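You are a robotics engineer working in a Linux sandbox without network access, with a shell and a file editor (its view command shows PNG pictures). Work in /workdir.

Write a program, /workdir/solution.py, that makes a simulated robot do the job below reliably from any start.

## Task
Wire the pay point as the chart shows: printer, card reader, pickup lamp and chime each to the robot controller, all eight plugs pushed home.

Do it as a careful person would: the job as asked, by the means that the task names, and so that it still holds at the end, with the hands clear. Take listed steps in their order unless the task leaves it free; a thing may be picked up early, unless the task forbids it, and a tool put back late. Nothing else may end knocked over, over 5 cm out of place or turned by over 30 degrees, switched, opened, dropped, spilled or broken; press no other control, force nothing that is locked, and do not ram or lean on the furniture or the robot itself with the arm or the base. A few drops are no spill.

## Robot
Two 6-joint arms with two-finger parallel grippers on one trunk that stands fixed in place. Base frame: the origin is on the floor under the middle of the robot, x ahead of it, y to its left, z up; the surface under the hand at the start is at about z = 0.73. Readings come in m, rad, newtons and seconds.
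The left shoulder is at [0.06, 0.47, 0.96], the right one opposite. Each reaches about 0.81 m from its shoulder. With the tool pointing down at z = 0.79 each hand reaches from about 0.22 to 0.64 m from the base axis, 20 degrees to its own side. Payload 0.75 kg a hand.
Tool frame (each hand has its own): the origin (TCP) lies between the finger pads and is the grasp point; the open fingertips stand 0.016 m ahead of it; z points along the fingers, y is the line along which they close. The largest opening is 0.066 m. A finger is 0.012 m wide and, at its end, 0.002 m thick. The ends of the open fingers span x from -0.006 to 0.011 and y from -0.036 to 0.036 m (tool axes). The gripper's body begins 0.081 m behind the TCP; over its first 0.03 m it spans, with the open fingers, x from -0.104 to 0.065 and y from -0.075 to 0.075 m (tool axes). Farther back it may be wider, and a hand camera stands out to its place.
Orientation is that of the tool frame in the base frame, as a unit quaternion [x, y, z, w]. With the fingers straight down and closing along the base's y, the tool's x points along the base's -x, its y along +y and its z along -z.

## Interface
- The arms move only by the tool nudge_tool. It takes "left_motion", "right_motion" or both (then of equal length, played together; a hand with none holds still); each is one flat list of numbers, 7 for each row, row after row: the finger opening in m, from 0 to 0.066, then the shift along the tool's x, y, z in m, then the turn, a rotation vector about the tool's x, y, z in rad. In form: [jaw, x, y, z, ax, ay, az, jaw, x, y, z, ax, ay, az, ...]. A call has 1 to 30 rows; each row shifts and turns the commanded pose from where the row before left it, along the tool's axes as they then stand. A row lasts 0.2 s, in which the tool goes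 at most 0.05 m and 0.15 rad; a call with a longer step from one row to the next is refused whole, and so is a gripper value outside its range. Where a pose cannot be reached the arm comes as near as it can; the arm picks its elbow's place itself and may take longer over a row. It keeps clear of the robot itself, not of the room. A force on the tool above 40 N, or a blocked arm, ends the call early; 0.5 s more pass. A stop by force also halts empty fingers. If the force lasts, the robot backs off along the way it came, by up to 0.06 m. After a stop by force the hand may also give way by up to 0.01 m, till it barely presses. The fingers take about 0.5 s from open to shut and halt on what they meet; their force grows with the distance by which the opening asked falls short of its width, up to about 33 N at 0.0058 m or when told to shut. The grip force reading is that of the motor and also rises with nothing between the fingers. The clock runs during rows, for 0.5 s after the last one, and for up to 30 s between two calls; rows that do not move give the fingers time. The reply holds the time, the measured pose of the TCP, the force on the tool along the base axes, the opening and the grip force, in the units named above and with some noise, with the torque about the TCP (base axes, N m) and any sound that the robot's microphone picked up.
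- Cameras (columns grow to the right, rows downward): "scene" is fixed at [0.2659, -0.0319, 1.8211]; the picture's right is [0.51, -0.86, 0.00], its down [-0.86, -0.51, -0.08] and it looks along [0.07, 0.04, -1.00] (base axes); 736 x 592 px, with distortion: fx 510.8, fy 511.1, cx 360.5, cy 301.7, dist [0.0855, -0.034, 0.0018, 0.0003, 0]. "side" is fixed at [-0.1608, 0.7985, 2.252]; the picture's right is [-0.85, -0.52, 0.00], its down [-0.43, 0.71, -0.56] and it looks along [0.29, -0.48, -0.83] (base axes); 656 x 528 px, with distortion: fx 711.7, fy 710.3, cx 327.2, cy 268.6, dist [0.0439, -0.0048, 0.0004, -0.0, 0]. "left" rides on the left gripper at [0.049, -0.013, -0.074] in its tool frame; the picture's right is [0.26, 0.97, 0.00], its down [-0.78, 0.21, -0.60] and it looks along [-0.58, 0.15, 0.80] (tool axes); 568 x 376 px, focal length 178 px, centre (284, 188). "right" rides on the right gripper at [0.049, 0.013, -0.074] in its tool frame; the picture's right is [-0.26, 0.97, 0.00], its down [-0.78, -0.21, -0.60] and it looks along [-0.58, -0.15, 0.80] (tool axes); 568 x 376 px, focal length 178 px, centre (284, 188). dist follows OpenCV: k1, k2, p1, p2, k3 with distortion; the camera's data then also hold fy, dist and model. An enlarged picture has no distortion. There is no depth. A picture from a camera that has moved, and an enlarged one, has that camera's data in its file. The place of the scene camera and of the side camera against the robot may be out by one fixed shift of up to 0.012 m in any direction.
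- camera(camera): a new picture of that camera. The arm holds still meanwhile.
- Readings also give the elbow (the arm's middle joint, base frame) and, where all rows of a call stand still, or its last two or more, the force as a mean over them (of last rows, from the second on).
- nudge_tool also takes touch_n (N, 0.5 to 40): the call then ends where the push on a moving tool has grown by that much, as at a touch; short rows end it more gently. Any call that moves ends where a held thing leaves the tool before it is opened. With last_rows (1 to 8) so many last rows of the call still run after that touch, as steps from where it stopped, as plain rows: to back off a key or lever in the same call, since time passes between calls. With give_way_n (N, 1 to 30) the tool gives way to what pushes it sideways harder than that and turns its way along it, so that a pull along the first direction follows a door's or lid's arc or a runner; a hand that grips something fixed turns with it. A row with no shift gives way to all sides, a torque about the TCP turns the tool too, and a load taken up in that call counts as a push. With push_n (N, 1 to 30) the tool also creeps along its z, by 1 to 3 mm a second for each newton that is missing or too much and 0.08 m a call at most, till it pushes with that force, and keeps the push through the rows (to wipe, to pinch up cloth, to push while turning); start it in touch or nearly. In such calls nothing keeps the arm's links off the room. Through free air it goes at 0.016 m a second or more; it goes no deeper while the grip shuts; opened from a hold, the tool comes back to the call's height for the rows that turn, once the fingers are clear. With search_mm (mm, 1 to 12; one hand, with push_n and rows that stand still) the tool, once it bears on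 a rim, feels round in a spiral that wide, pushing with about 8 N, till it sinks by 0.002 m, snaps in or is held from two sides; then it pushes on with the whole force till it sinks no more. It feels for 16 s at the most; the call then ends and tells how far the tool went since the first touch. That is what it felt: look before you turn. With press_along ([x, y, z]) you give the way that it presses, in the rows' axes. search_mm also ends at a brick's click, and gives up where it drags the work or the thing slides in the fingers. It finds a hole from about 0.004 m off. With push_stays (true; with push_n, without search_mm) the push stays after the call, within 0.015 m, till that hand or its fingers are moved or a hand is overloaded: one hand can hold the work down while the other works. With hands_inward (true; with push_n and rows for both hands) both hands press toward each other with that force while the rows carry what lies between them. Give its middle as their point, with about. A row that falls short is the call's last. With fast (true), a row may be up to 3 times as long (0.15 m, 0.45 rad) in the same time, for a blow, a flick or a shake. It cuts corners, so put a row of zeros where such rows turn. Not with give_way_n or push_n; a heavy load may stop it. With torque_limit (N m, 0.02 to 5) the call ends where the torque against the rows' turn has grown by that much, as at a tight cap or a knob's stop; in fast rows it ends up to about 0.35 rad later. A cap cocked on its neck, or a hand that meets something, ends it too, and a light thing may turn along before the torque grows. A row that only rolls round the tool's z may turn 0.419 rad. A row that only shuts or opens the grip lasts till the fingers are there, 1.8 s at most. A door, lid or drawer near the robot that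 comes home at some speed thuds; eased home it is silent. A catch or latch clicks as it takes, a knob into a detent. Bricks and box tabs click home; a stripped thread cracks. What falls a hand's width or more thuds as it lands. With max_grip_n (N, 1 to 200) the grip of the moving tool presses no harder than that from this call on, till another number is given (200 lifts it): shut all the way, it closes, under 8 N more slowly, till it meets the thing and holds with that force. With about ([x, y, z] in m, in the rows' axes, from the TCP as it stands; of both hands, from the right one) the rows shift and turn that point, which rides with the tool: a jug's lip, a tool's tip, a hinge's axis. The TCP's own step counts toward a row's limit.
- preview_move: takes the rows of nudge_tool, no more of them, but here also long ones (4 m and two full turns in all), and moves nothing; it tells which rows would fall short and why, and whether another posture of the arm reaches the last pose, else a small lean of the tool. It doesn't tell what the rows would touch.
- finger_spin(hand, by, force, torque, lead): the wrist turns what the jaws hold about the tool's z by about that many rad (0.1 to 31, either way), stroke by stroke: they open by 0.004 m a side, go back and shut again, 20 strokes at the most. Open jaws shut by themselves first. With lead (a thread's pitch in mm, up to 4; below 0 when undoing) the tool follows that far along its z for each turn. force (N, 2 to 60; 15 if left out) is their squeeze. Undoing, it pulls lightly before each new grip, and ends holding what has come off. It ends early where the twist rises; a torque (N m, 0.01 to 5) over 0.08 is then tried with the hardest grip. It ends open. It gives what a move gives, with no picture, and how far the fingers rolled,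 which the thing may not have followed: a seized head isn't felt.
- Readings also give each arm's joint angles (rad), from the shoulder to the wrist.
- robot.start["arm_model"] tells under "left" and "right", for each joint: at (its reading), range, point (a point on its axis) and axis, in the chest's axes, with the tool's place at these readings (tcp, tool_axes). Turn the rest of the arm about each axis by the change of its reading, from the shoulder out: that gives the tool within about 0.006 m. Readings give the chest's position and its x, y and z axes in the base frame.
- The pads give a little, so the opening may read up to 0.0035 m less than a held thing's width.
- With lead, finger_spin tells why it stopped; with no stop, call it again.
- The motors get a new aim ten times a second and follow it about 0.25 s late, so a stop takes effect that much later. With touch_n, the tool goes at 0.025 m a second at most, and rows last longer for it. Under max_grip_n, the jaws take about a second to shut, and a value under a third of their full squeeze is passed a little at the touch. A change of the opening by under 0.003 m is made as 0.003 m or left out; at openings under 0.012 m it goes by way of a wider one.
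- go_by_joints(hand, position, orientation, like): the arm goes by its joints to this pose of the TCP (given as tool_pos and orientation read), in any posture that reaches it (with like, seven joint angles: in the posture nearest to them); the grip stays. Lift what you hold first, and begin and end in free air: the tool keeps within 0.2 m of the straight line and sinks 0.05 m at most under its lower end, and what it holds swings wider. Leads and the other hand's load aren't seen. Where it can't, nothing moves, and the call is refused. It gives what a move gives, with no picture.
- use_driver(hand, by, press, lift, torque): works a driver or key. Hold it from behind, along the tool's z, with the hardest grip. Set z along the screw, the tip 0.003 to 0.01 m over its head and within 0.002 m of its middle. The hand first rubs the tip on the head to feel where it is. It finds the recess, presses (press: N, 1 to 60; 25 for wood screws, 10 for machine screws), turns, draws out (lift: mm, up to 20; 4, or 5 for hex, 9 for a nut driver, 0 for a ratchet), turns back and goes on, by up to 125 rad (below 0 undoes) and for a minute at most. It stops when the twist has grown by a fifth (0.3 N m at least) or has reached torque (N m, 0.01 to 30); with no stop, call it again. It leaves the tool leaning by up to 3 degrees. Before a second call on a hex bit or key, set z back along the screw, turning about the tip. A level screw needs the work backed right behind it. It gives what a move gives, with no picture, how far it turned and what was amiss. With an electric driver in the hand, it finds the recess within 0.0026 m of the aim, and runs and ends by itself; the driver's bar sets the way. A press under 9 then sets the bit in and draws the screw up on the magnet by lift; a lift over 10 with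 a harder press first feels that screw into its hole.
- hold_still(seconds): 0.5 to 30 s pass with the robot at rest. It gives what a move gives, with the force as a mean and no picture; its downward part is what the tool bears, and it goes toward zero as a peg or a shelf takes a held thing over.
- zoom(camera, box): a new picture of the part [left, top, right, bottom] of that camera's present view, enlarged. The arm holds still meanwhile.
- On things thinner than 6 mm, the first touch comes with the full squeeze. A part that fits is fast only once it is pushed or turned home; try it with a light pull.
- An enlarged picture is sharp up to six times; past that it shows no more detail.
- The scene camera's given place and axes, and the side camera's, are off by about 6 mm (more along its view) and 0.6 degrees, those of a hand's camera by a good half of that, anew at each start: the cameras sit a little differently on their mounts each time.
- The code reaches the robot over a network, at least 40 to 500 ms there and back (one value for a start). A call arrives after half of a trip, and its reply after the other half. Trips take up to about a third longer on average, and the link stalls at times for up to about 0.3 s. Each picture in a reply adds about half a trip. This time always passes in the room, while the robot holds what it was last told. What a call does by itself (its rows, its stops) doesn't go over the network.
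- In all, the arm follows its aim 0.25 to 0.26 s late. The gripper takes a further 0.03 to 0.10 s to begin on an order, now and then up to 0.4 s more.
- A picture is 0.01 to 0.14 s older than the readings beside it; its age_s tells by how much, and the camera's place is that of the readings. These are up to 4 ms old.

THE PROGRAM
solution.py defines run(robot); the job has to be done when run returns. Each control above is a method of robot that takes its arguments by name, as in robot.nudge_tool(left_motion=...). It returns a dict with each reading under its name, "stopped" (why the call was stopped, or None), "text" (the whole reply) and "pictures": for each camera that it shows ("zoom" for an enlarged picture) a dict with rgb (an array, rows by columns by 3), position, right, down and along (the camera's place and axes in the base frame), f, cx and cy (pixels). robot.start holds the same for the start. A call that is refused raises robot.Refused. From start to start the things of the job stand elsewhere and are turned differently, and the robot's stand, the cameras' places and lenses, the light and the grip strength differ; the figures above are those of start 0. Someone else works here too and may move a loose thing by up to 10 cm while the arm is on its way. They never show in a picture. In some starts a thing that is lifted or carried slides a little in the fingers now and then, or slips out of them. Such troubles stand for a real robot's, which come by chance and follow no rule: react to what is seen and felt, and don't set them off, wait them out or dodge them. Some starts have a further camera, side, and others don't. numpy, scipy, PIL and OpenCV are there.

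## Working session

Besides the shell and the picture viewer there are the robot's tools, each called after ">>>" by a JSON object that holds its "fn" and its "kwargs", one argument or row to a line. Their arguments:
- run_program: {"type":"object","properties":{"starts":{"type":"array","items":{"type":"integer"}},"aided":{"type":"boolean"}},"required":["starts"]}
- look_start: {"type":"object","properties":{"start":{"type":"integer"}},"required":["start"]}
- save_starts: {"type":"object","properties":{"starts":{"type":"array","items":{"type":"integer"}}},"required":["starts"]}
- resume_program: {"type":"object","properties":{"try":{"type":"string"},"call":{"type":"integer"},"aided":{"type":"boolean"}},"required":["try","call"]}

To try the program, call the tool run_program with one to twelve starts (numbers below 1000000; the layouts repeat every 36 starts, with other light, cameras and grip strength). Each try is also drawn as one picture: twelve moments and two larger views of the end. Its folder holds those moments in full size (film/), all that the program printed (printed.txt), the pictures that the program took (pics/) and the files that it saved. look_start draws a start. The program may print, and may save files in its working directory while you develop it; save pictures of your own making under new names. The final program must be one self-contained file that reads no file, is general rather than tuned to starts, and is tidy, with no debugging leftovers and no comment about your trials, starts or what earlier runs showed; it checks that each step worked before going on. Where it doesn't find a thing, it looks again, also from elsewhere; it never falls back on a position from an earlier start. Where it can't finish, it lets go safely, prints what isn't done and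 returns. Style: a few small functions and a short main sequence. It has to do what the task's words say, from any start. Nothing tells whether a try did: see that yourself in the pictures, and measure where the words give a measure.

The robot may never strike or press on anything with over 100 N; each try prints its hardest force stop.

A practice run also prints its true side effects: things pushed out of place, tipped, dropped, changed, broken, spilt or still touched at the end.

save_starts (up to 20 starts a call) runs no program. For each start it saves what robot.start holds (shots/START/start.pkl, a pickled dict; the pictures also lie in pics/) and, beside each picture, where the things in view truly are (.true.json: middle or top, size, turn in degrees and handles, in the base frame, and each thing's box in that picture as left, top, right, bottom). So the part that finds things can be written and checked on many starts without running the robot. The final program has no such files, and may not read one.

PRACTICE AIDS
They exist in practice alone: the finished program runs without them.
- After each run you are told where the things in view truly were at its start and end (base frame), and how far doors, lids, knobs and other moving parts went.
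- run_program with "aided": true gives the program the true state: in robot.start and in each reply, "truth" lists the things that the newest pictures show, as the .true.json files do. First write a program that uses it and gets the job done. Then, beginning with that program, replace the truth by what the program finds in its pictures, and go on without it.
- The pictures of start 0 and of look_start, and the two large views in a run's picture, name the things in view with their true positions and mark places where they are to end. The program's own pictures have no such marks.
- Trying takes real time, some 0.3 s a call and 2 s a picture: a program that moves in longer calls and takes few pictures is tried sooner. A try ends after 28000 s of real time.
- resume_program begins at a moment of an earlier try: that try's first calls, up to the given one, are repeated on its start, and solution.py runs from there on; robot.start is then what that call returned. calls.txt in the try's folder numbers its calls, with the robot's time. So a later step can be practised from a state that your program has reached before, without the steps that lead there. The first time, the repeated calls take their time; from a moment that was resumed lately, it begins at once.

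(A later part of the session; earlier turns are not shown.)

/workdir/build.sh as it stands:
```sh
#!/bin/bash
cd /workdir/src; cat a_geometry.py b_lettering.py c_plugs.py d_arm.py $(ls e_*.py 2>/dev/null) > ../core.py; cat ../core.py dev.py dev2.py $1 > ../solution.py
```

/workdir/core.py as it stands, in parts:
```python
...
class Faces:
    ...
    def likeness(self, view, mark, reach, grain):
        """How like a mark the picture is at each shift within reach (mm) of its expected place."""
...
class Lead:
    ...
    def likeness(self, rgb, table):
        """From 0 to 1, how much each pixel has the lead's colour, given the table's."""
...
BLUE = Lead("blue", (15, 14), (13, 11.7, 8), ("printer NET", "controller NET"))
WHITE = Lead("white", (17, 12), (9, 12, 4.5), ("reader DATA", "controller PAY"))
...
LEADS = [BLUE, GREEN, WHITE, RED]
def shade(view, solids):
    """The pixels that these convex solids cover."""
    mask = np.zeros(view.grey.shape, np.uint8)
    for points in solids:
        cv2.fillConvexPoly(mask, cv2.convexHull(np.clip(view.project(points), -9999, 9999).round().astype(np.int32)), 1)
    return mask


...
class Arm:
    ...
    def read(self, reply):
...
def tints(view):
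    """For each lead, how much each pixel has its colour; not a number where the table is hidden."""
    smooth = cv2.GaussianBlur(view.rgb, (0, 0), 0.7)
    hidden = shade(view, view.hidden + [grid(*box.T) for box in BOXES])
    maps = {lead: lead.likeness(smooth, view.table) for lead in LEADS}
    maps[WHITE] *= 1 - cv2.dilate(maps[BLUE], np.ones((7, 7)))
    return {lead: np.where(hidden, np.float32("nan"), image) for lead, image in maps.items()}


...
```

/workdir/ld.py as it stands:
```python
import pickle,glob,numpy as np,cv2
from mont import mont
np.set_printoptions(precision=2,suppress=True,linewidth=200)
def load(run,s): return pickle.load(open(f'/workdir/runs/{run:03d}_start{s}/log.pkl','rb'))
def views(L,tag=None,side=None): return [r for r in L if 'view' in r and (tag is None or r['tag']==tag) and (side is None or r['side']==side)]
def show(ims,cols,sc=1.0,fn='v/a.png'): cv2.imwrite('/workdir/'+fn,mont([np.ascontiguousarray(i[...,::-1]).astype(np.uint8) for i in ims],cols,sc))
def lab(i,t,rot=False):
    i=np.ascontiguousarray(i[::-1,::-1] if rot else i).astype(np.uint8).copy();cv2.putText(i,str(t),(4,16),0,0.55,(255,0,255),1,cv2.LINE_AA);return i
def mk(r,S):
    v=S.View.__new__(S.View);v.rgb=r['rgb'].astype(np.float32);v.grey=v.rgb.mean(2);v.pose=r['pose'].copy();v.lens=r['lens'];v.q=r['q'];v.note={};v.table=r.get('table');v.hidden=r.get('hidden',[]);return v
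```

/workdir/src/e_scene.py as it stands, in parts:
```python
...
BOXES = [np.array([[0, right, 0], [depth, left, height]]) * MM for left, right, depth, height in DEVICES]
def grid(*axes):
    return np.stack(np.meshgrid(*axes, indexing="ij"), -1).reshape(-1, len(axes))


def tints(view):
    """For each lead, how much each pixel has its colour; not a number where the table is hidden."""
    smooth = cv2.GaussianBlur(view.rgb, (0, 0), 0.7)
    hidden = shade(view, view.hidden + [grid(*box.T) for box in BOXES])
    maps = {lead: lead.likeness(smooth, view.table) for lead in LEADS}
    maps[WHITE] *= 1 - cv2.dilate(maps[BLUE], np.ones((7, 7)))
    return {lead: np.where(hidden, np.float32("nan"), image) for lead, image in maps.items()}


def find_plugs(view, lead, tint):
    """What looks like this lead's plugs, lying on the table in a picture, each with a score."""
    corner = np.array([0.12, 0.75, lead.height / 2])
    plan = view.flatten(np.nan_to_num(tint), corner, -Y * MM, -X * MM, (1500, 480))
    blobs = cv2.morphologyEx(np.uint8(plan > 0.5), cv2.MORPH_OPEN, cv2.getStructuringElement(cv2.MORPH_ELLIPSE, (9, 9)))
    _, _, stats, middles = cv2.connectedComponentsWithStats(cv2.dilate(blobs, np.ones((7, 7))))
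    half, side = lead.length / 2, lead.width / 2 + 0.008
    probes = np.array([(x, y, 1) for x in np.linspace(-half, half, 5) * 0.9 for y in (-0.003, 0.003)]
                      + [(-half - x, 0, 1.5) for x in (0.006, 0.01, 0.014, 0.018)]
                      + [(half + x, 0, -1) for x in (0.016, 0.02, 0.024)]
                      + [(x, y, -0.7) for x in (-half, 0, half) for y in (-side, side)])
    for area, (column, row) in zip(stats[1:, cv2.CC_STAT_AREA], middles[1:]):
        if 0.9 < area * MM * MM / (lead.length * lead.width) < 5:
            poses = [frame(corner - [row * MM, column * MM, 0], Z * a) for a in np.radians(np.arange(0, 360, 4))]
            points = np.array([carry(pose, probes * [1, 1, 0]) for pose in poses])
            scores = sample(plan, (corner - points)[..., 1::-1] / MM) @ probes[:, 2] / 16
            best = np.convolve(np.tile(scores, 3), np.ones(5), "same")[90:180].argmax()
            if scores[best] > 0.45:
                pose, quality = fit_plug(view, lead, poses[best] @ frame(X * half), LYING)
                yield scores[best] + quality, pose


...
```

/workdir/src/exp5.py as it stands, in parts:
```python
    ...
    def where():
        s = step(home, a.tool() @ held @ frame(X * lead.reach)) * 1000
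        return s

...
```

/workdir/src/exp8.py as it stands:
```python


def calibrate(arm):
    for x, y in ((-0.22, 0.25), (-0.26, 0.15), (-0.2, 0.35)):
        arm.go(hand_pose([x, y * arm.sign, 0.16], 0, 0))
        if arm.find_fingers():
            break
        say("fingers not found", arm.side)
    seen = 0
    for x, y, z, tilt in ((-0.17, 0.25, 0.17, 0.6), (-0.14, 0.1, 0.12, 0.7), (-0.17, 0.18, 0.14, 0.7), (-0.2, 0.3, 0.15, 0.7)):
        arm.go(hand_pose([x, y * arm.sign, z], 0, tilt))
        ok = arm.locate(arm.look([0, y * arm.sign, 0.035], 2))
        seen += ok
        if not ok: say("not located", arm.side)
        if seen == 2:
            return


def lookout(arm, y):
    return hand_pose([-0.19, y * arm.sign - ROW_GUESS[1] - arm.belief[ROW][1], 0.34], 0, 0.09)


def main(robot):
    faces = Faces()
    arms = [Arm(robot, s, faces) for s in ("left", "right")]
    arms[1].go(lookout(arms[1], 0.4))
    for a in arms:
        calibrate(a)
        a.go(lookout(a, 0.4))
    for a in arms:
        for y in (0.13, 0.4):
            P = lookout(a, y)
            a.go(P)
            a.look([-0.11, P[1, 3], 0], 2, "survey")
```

View /workdir/v/a.png

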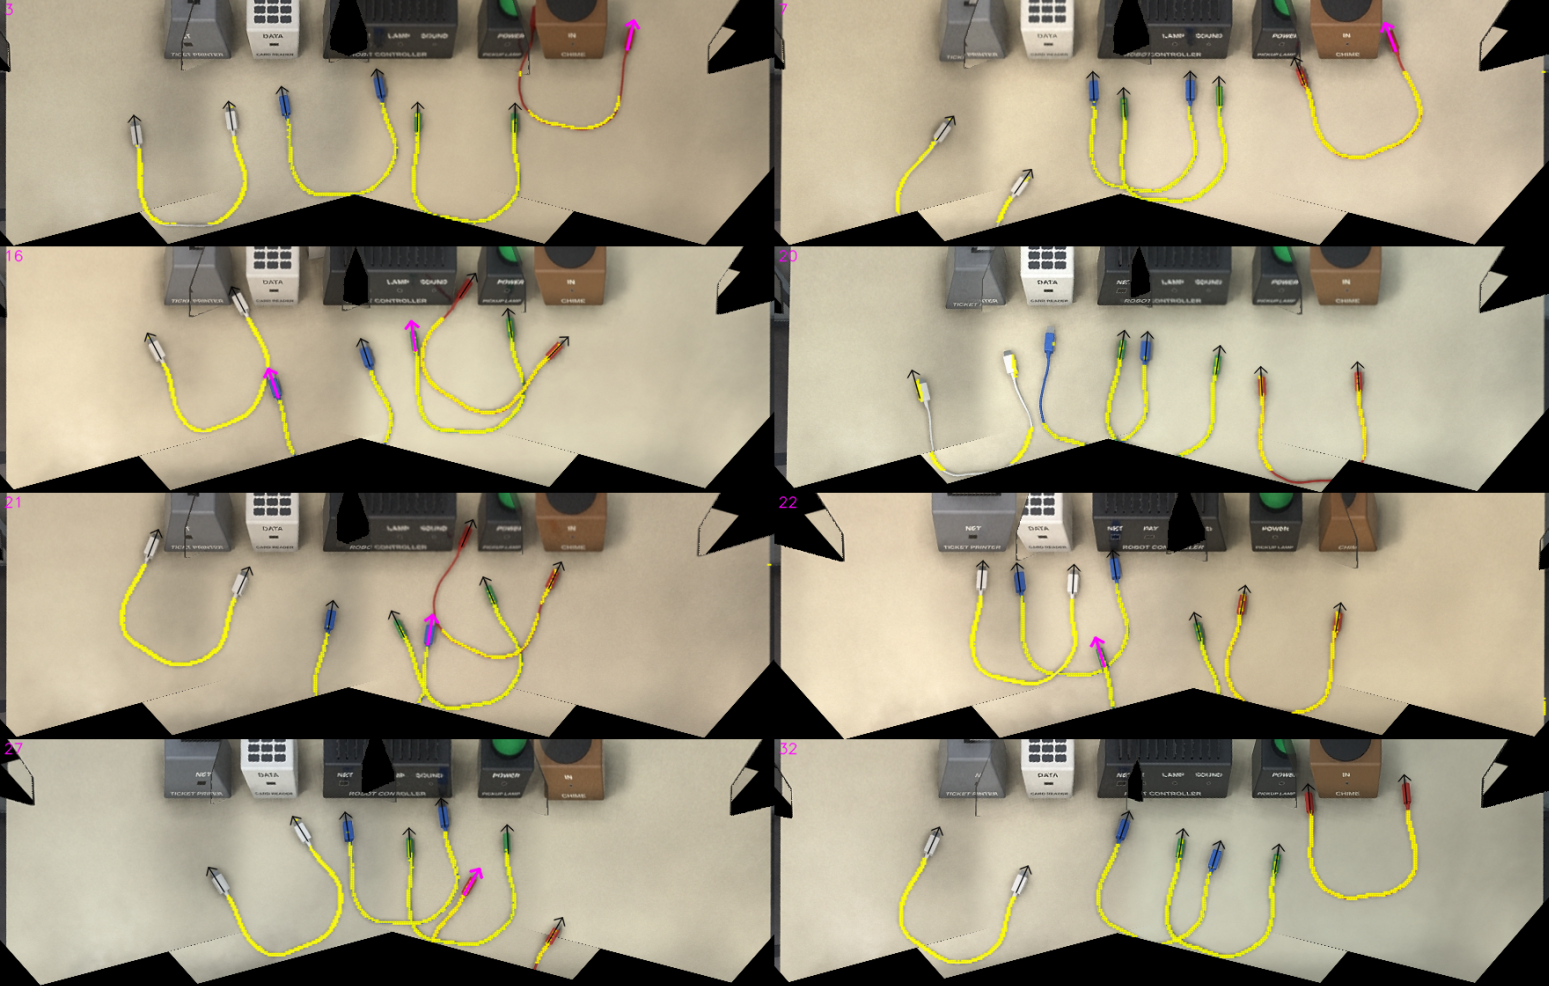

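```bash
cd /workdir && python - <<'EOF'
p='src/e_scene.py';s=open(p).read()
s=s.replace('''    maps = {lead: lead.likeness(smooth, view.table) for lead in LEADS}
''','''    table = cv2.medianBlur(np.uint8(np.where(hidden[..., None], view.table, smooth)), 61).astype(np.float32)
    maps = {lead: lead.likeness(smooth, table) for lead in LEADS}
''')
open(p,'w').write(s)
EOF
./build.sh exp8.py; python t10.py 12 3,7,16,21,22,27,32 | sed -E 's/-?[0-9]+,-?[0-9]+,//g'; python - <<'EOF'
from ld import *
import core as S
from core import *
ims=[]
for s,k in ((3,3),(7,3),(21,2),(20,0),(20,3),(27,0)):
    r=views(load(12,s),'survey')[k];v=mk(r,S);m=tints(v)[WHITE]
    ims+=[lab(r['rgb'],s,1),lab(np.dstack([np.nan_to_num(m)*255]*2+[np.where(np.isnan(m),90,np.nan_to_num(m)*255)]),s,1)]
show(ims,4,0.68)
EOF
```

```text
3 | b 2/2 0 0 | g 2/2 0 0 | w 2/2 0 0 | r 1/2 0 | 2.8s 0.0s
7 | b 1/2 0 | g 2/2 0 0 | w 2/2 0 0 | r 2/2 0Cw 0 | 3.9s 0.1s
16 | b 2/2 0 1Cw | g 2/2 0Cr 0 | w 2/2 -1 -1 | r 2/2 0 0 | 4.0s 0.1s
21 | b 1/2 0 | g 2/2 0 0 | w 2/2 0 -2 | r 2/2 0 2 | 3.9s 0.1s
22 | b 2/2 0 0 | g 2/2 0 0Cb | w 2/2 0 1 | r 2/2 0 0 | 3.8s 0.1s
27 | b 2/2 0 0 | g 2/2 0 0 | w 2/2 0 1 | r 2/2 0 0Cb | 4.0s 0.0s
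32 | b 1/2 0 | g 2/2 0 0 | w 2/2 0 0 | r 2/2 0 0Cw | 4.1s 0.1s
```

View /workdir/v/a.png

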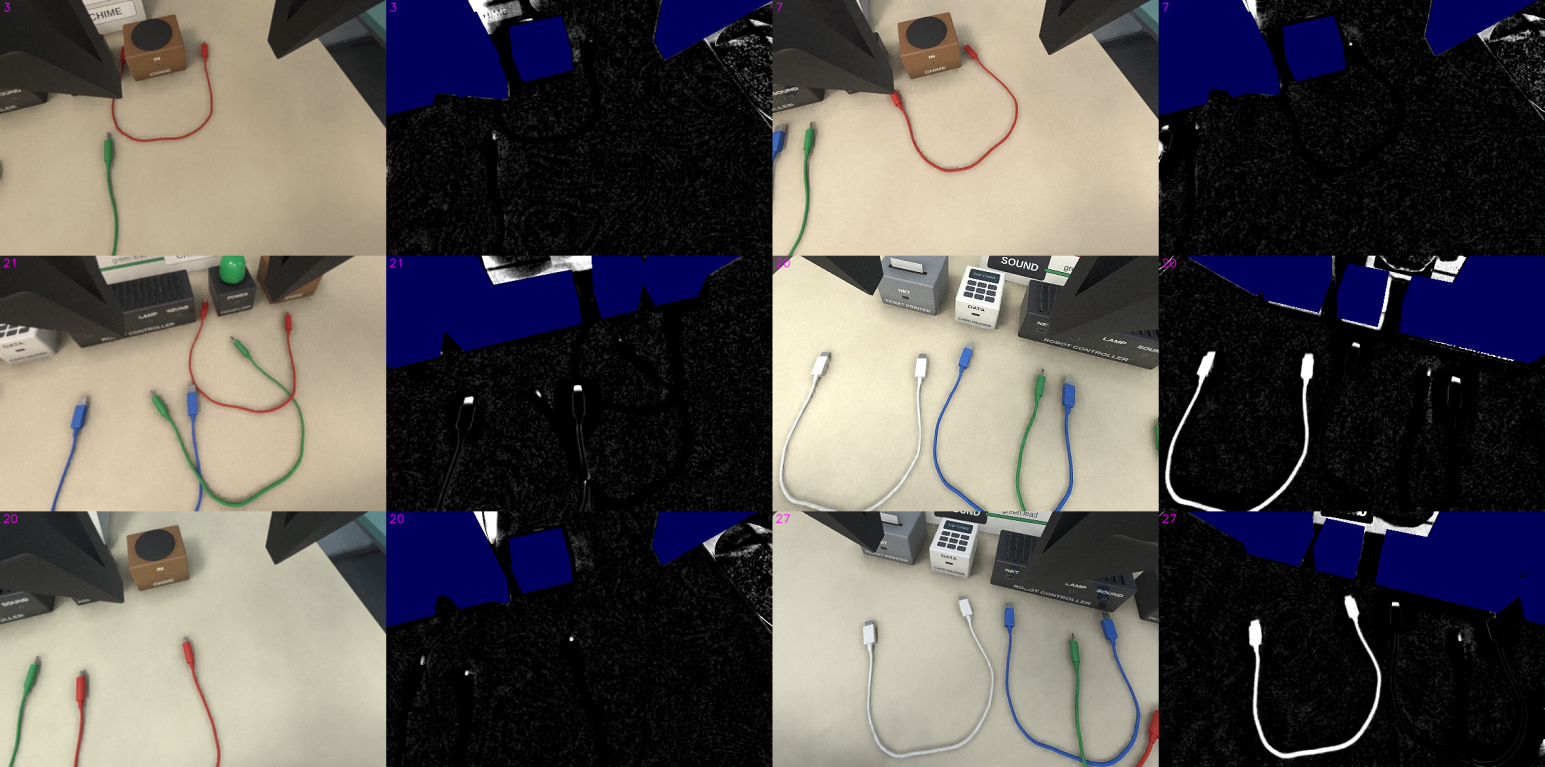

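```bash
cd /workdir && python - <<'EOF'
p='src/e_scene.py';s=open(p).read()
a=s.index('def tints(view):');b=s.index('def find_plugs')
s=s[:a]+'''def tints(view):
    """For each lead, how much each pixel has its colour; not a number where the table is hidden."""
    smooth = cv2.GaussianBlur(view.rgb, (0, 0), 0.7)
    hidden = cv2.dilate(shade(view, view.hidden + [grid(*box.T) for box in BOXES]), np.ones((3, 3)))
    maps = {lead: lead.likeness(smooth, view.table) * (1 - hidden) for lead in LEADS}
    # Metal tips and the fringe of the blue lead look white, too.
    maps[WHITE] *= 1 - cv2.dilate(maps[BLUE], np.ones((7, 7)))
    _, labels, stats, _ = cv2.connectedComponentsWithStats(np.uint8(maps[WHITE] > 0.45))
    maps[WHITE] *= (np.hypot(*stats[:, 2:4].T) > 26)[labels]
    return {lead: np.where(hidden, np.float32("nan"), image) for lead, image in maps.items()}


'''+s[b:]
open(p,'w').write(s)
EOF
./build.sh exp8.py; python t10.py 12 3,7,16,21,22,27,32 | sed -E 's/-?[0-9]+,-?[0-9]+,//g'
```

```text
3 | b 2/2 0 0 | g 2/2 0 0 | w 2/2 0 0 | r 1/2 0 | 3.3s 0.0s
7 | b 2/2 0 0 | g 2/2 0 0 | w 2/2 0 0 | r 2/2 0 0 | 3.4s 0.1s
16 | b 2/2 0 1Cw | g 2/2 0Cr 0 | w 2/2 -1 -1 | r 2/2 0 0 | 4.0s 0.1s
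21 | b 2/2 0Cr 0 | g 2/2 0 0 | w 2/2 0 -2 | r 2/2 0 2 | 3.5s 0.1s
22 | b 2/2 0 0 | g 2/2 0 0Cb | w 2/2 0 0 | r 2/2 0 0 | 3.2s 0.1s
27 | b 2/2 0 0 | g 2/2 0 0 | w 2/2 0 1 | r 2/2 0 0Cb | 3.5s 0.1s
32 | b 2/2 0 0 | g 2/2 0 0 | w 2/2 0 0 | r 2/2 0 0 | 3.3s 0.1s
```

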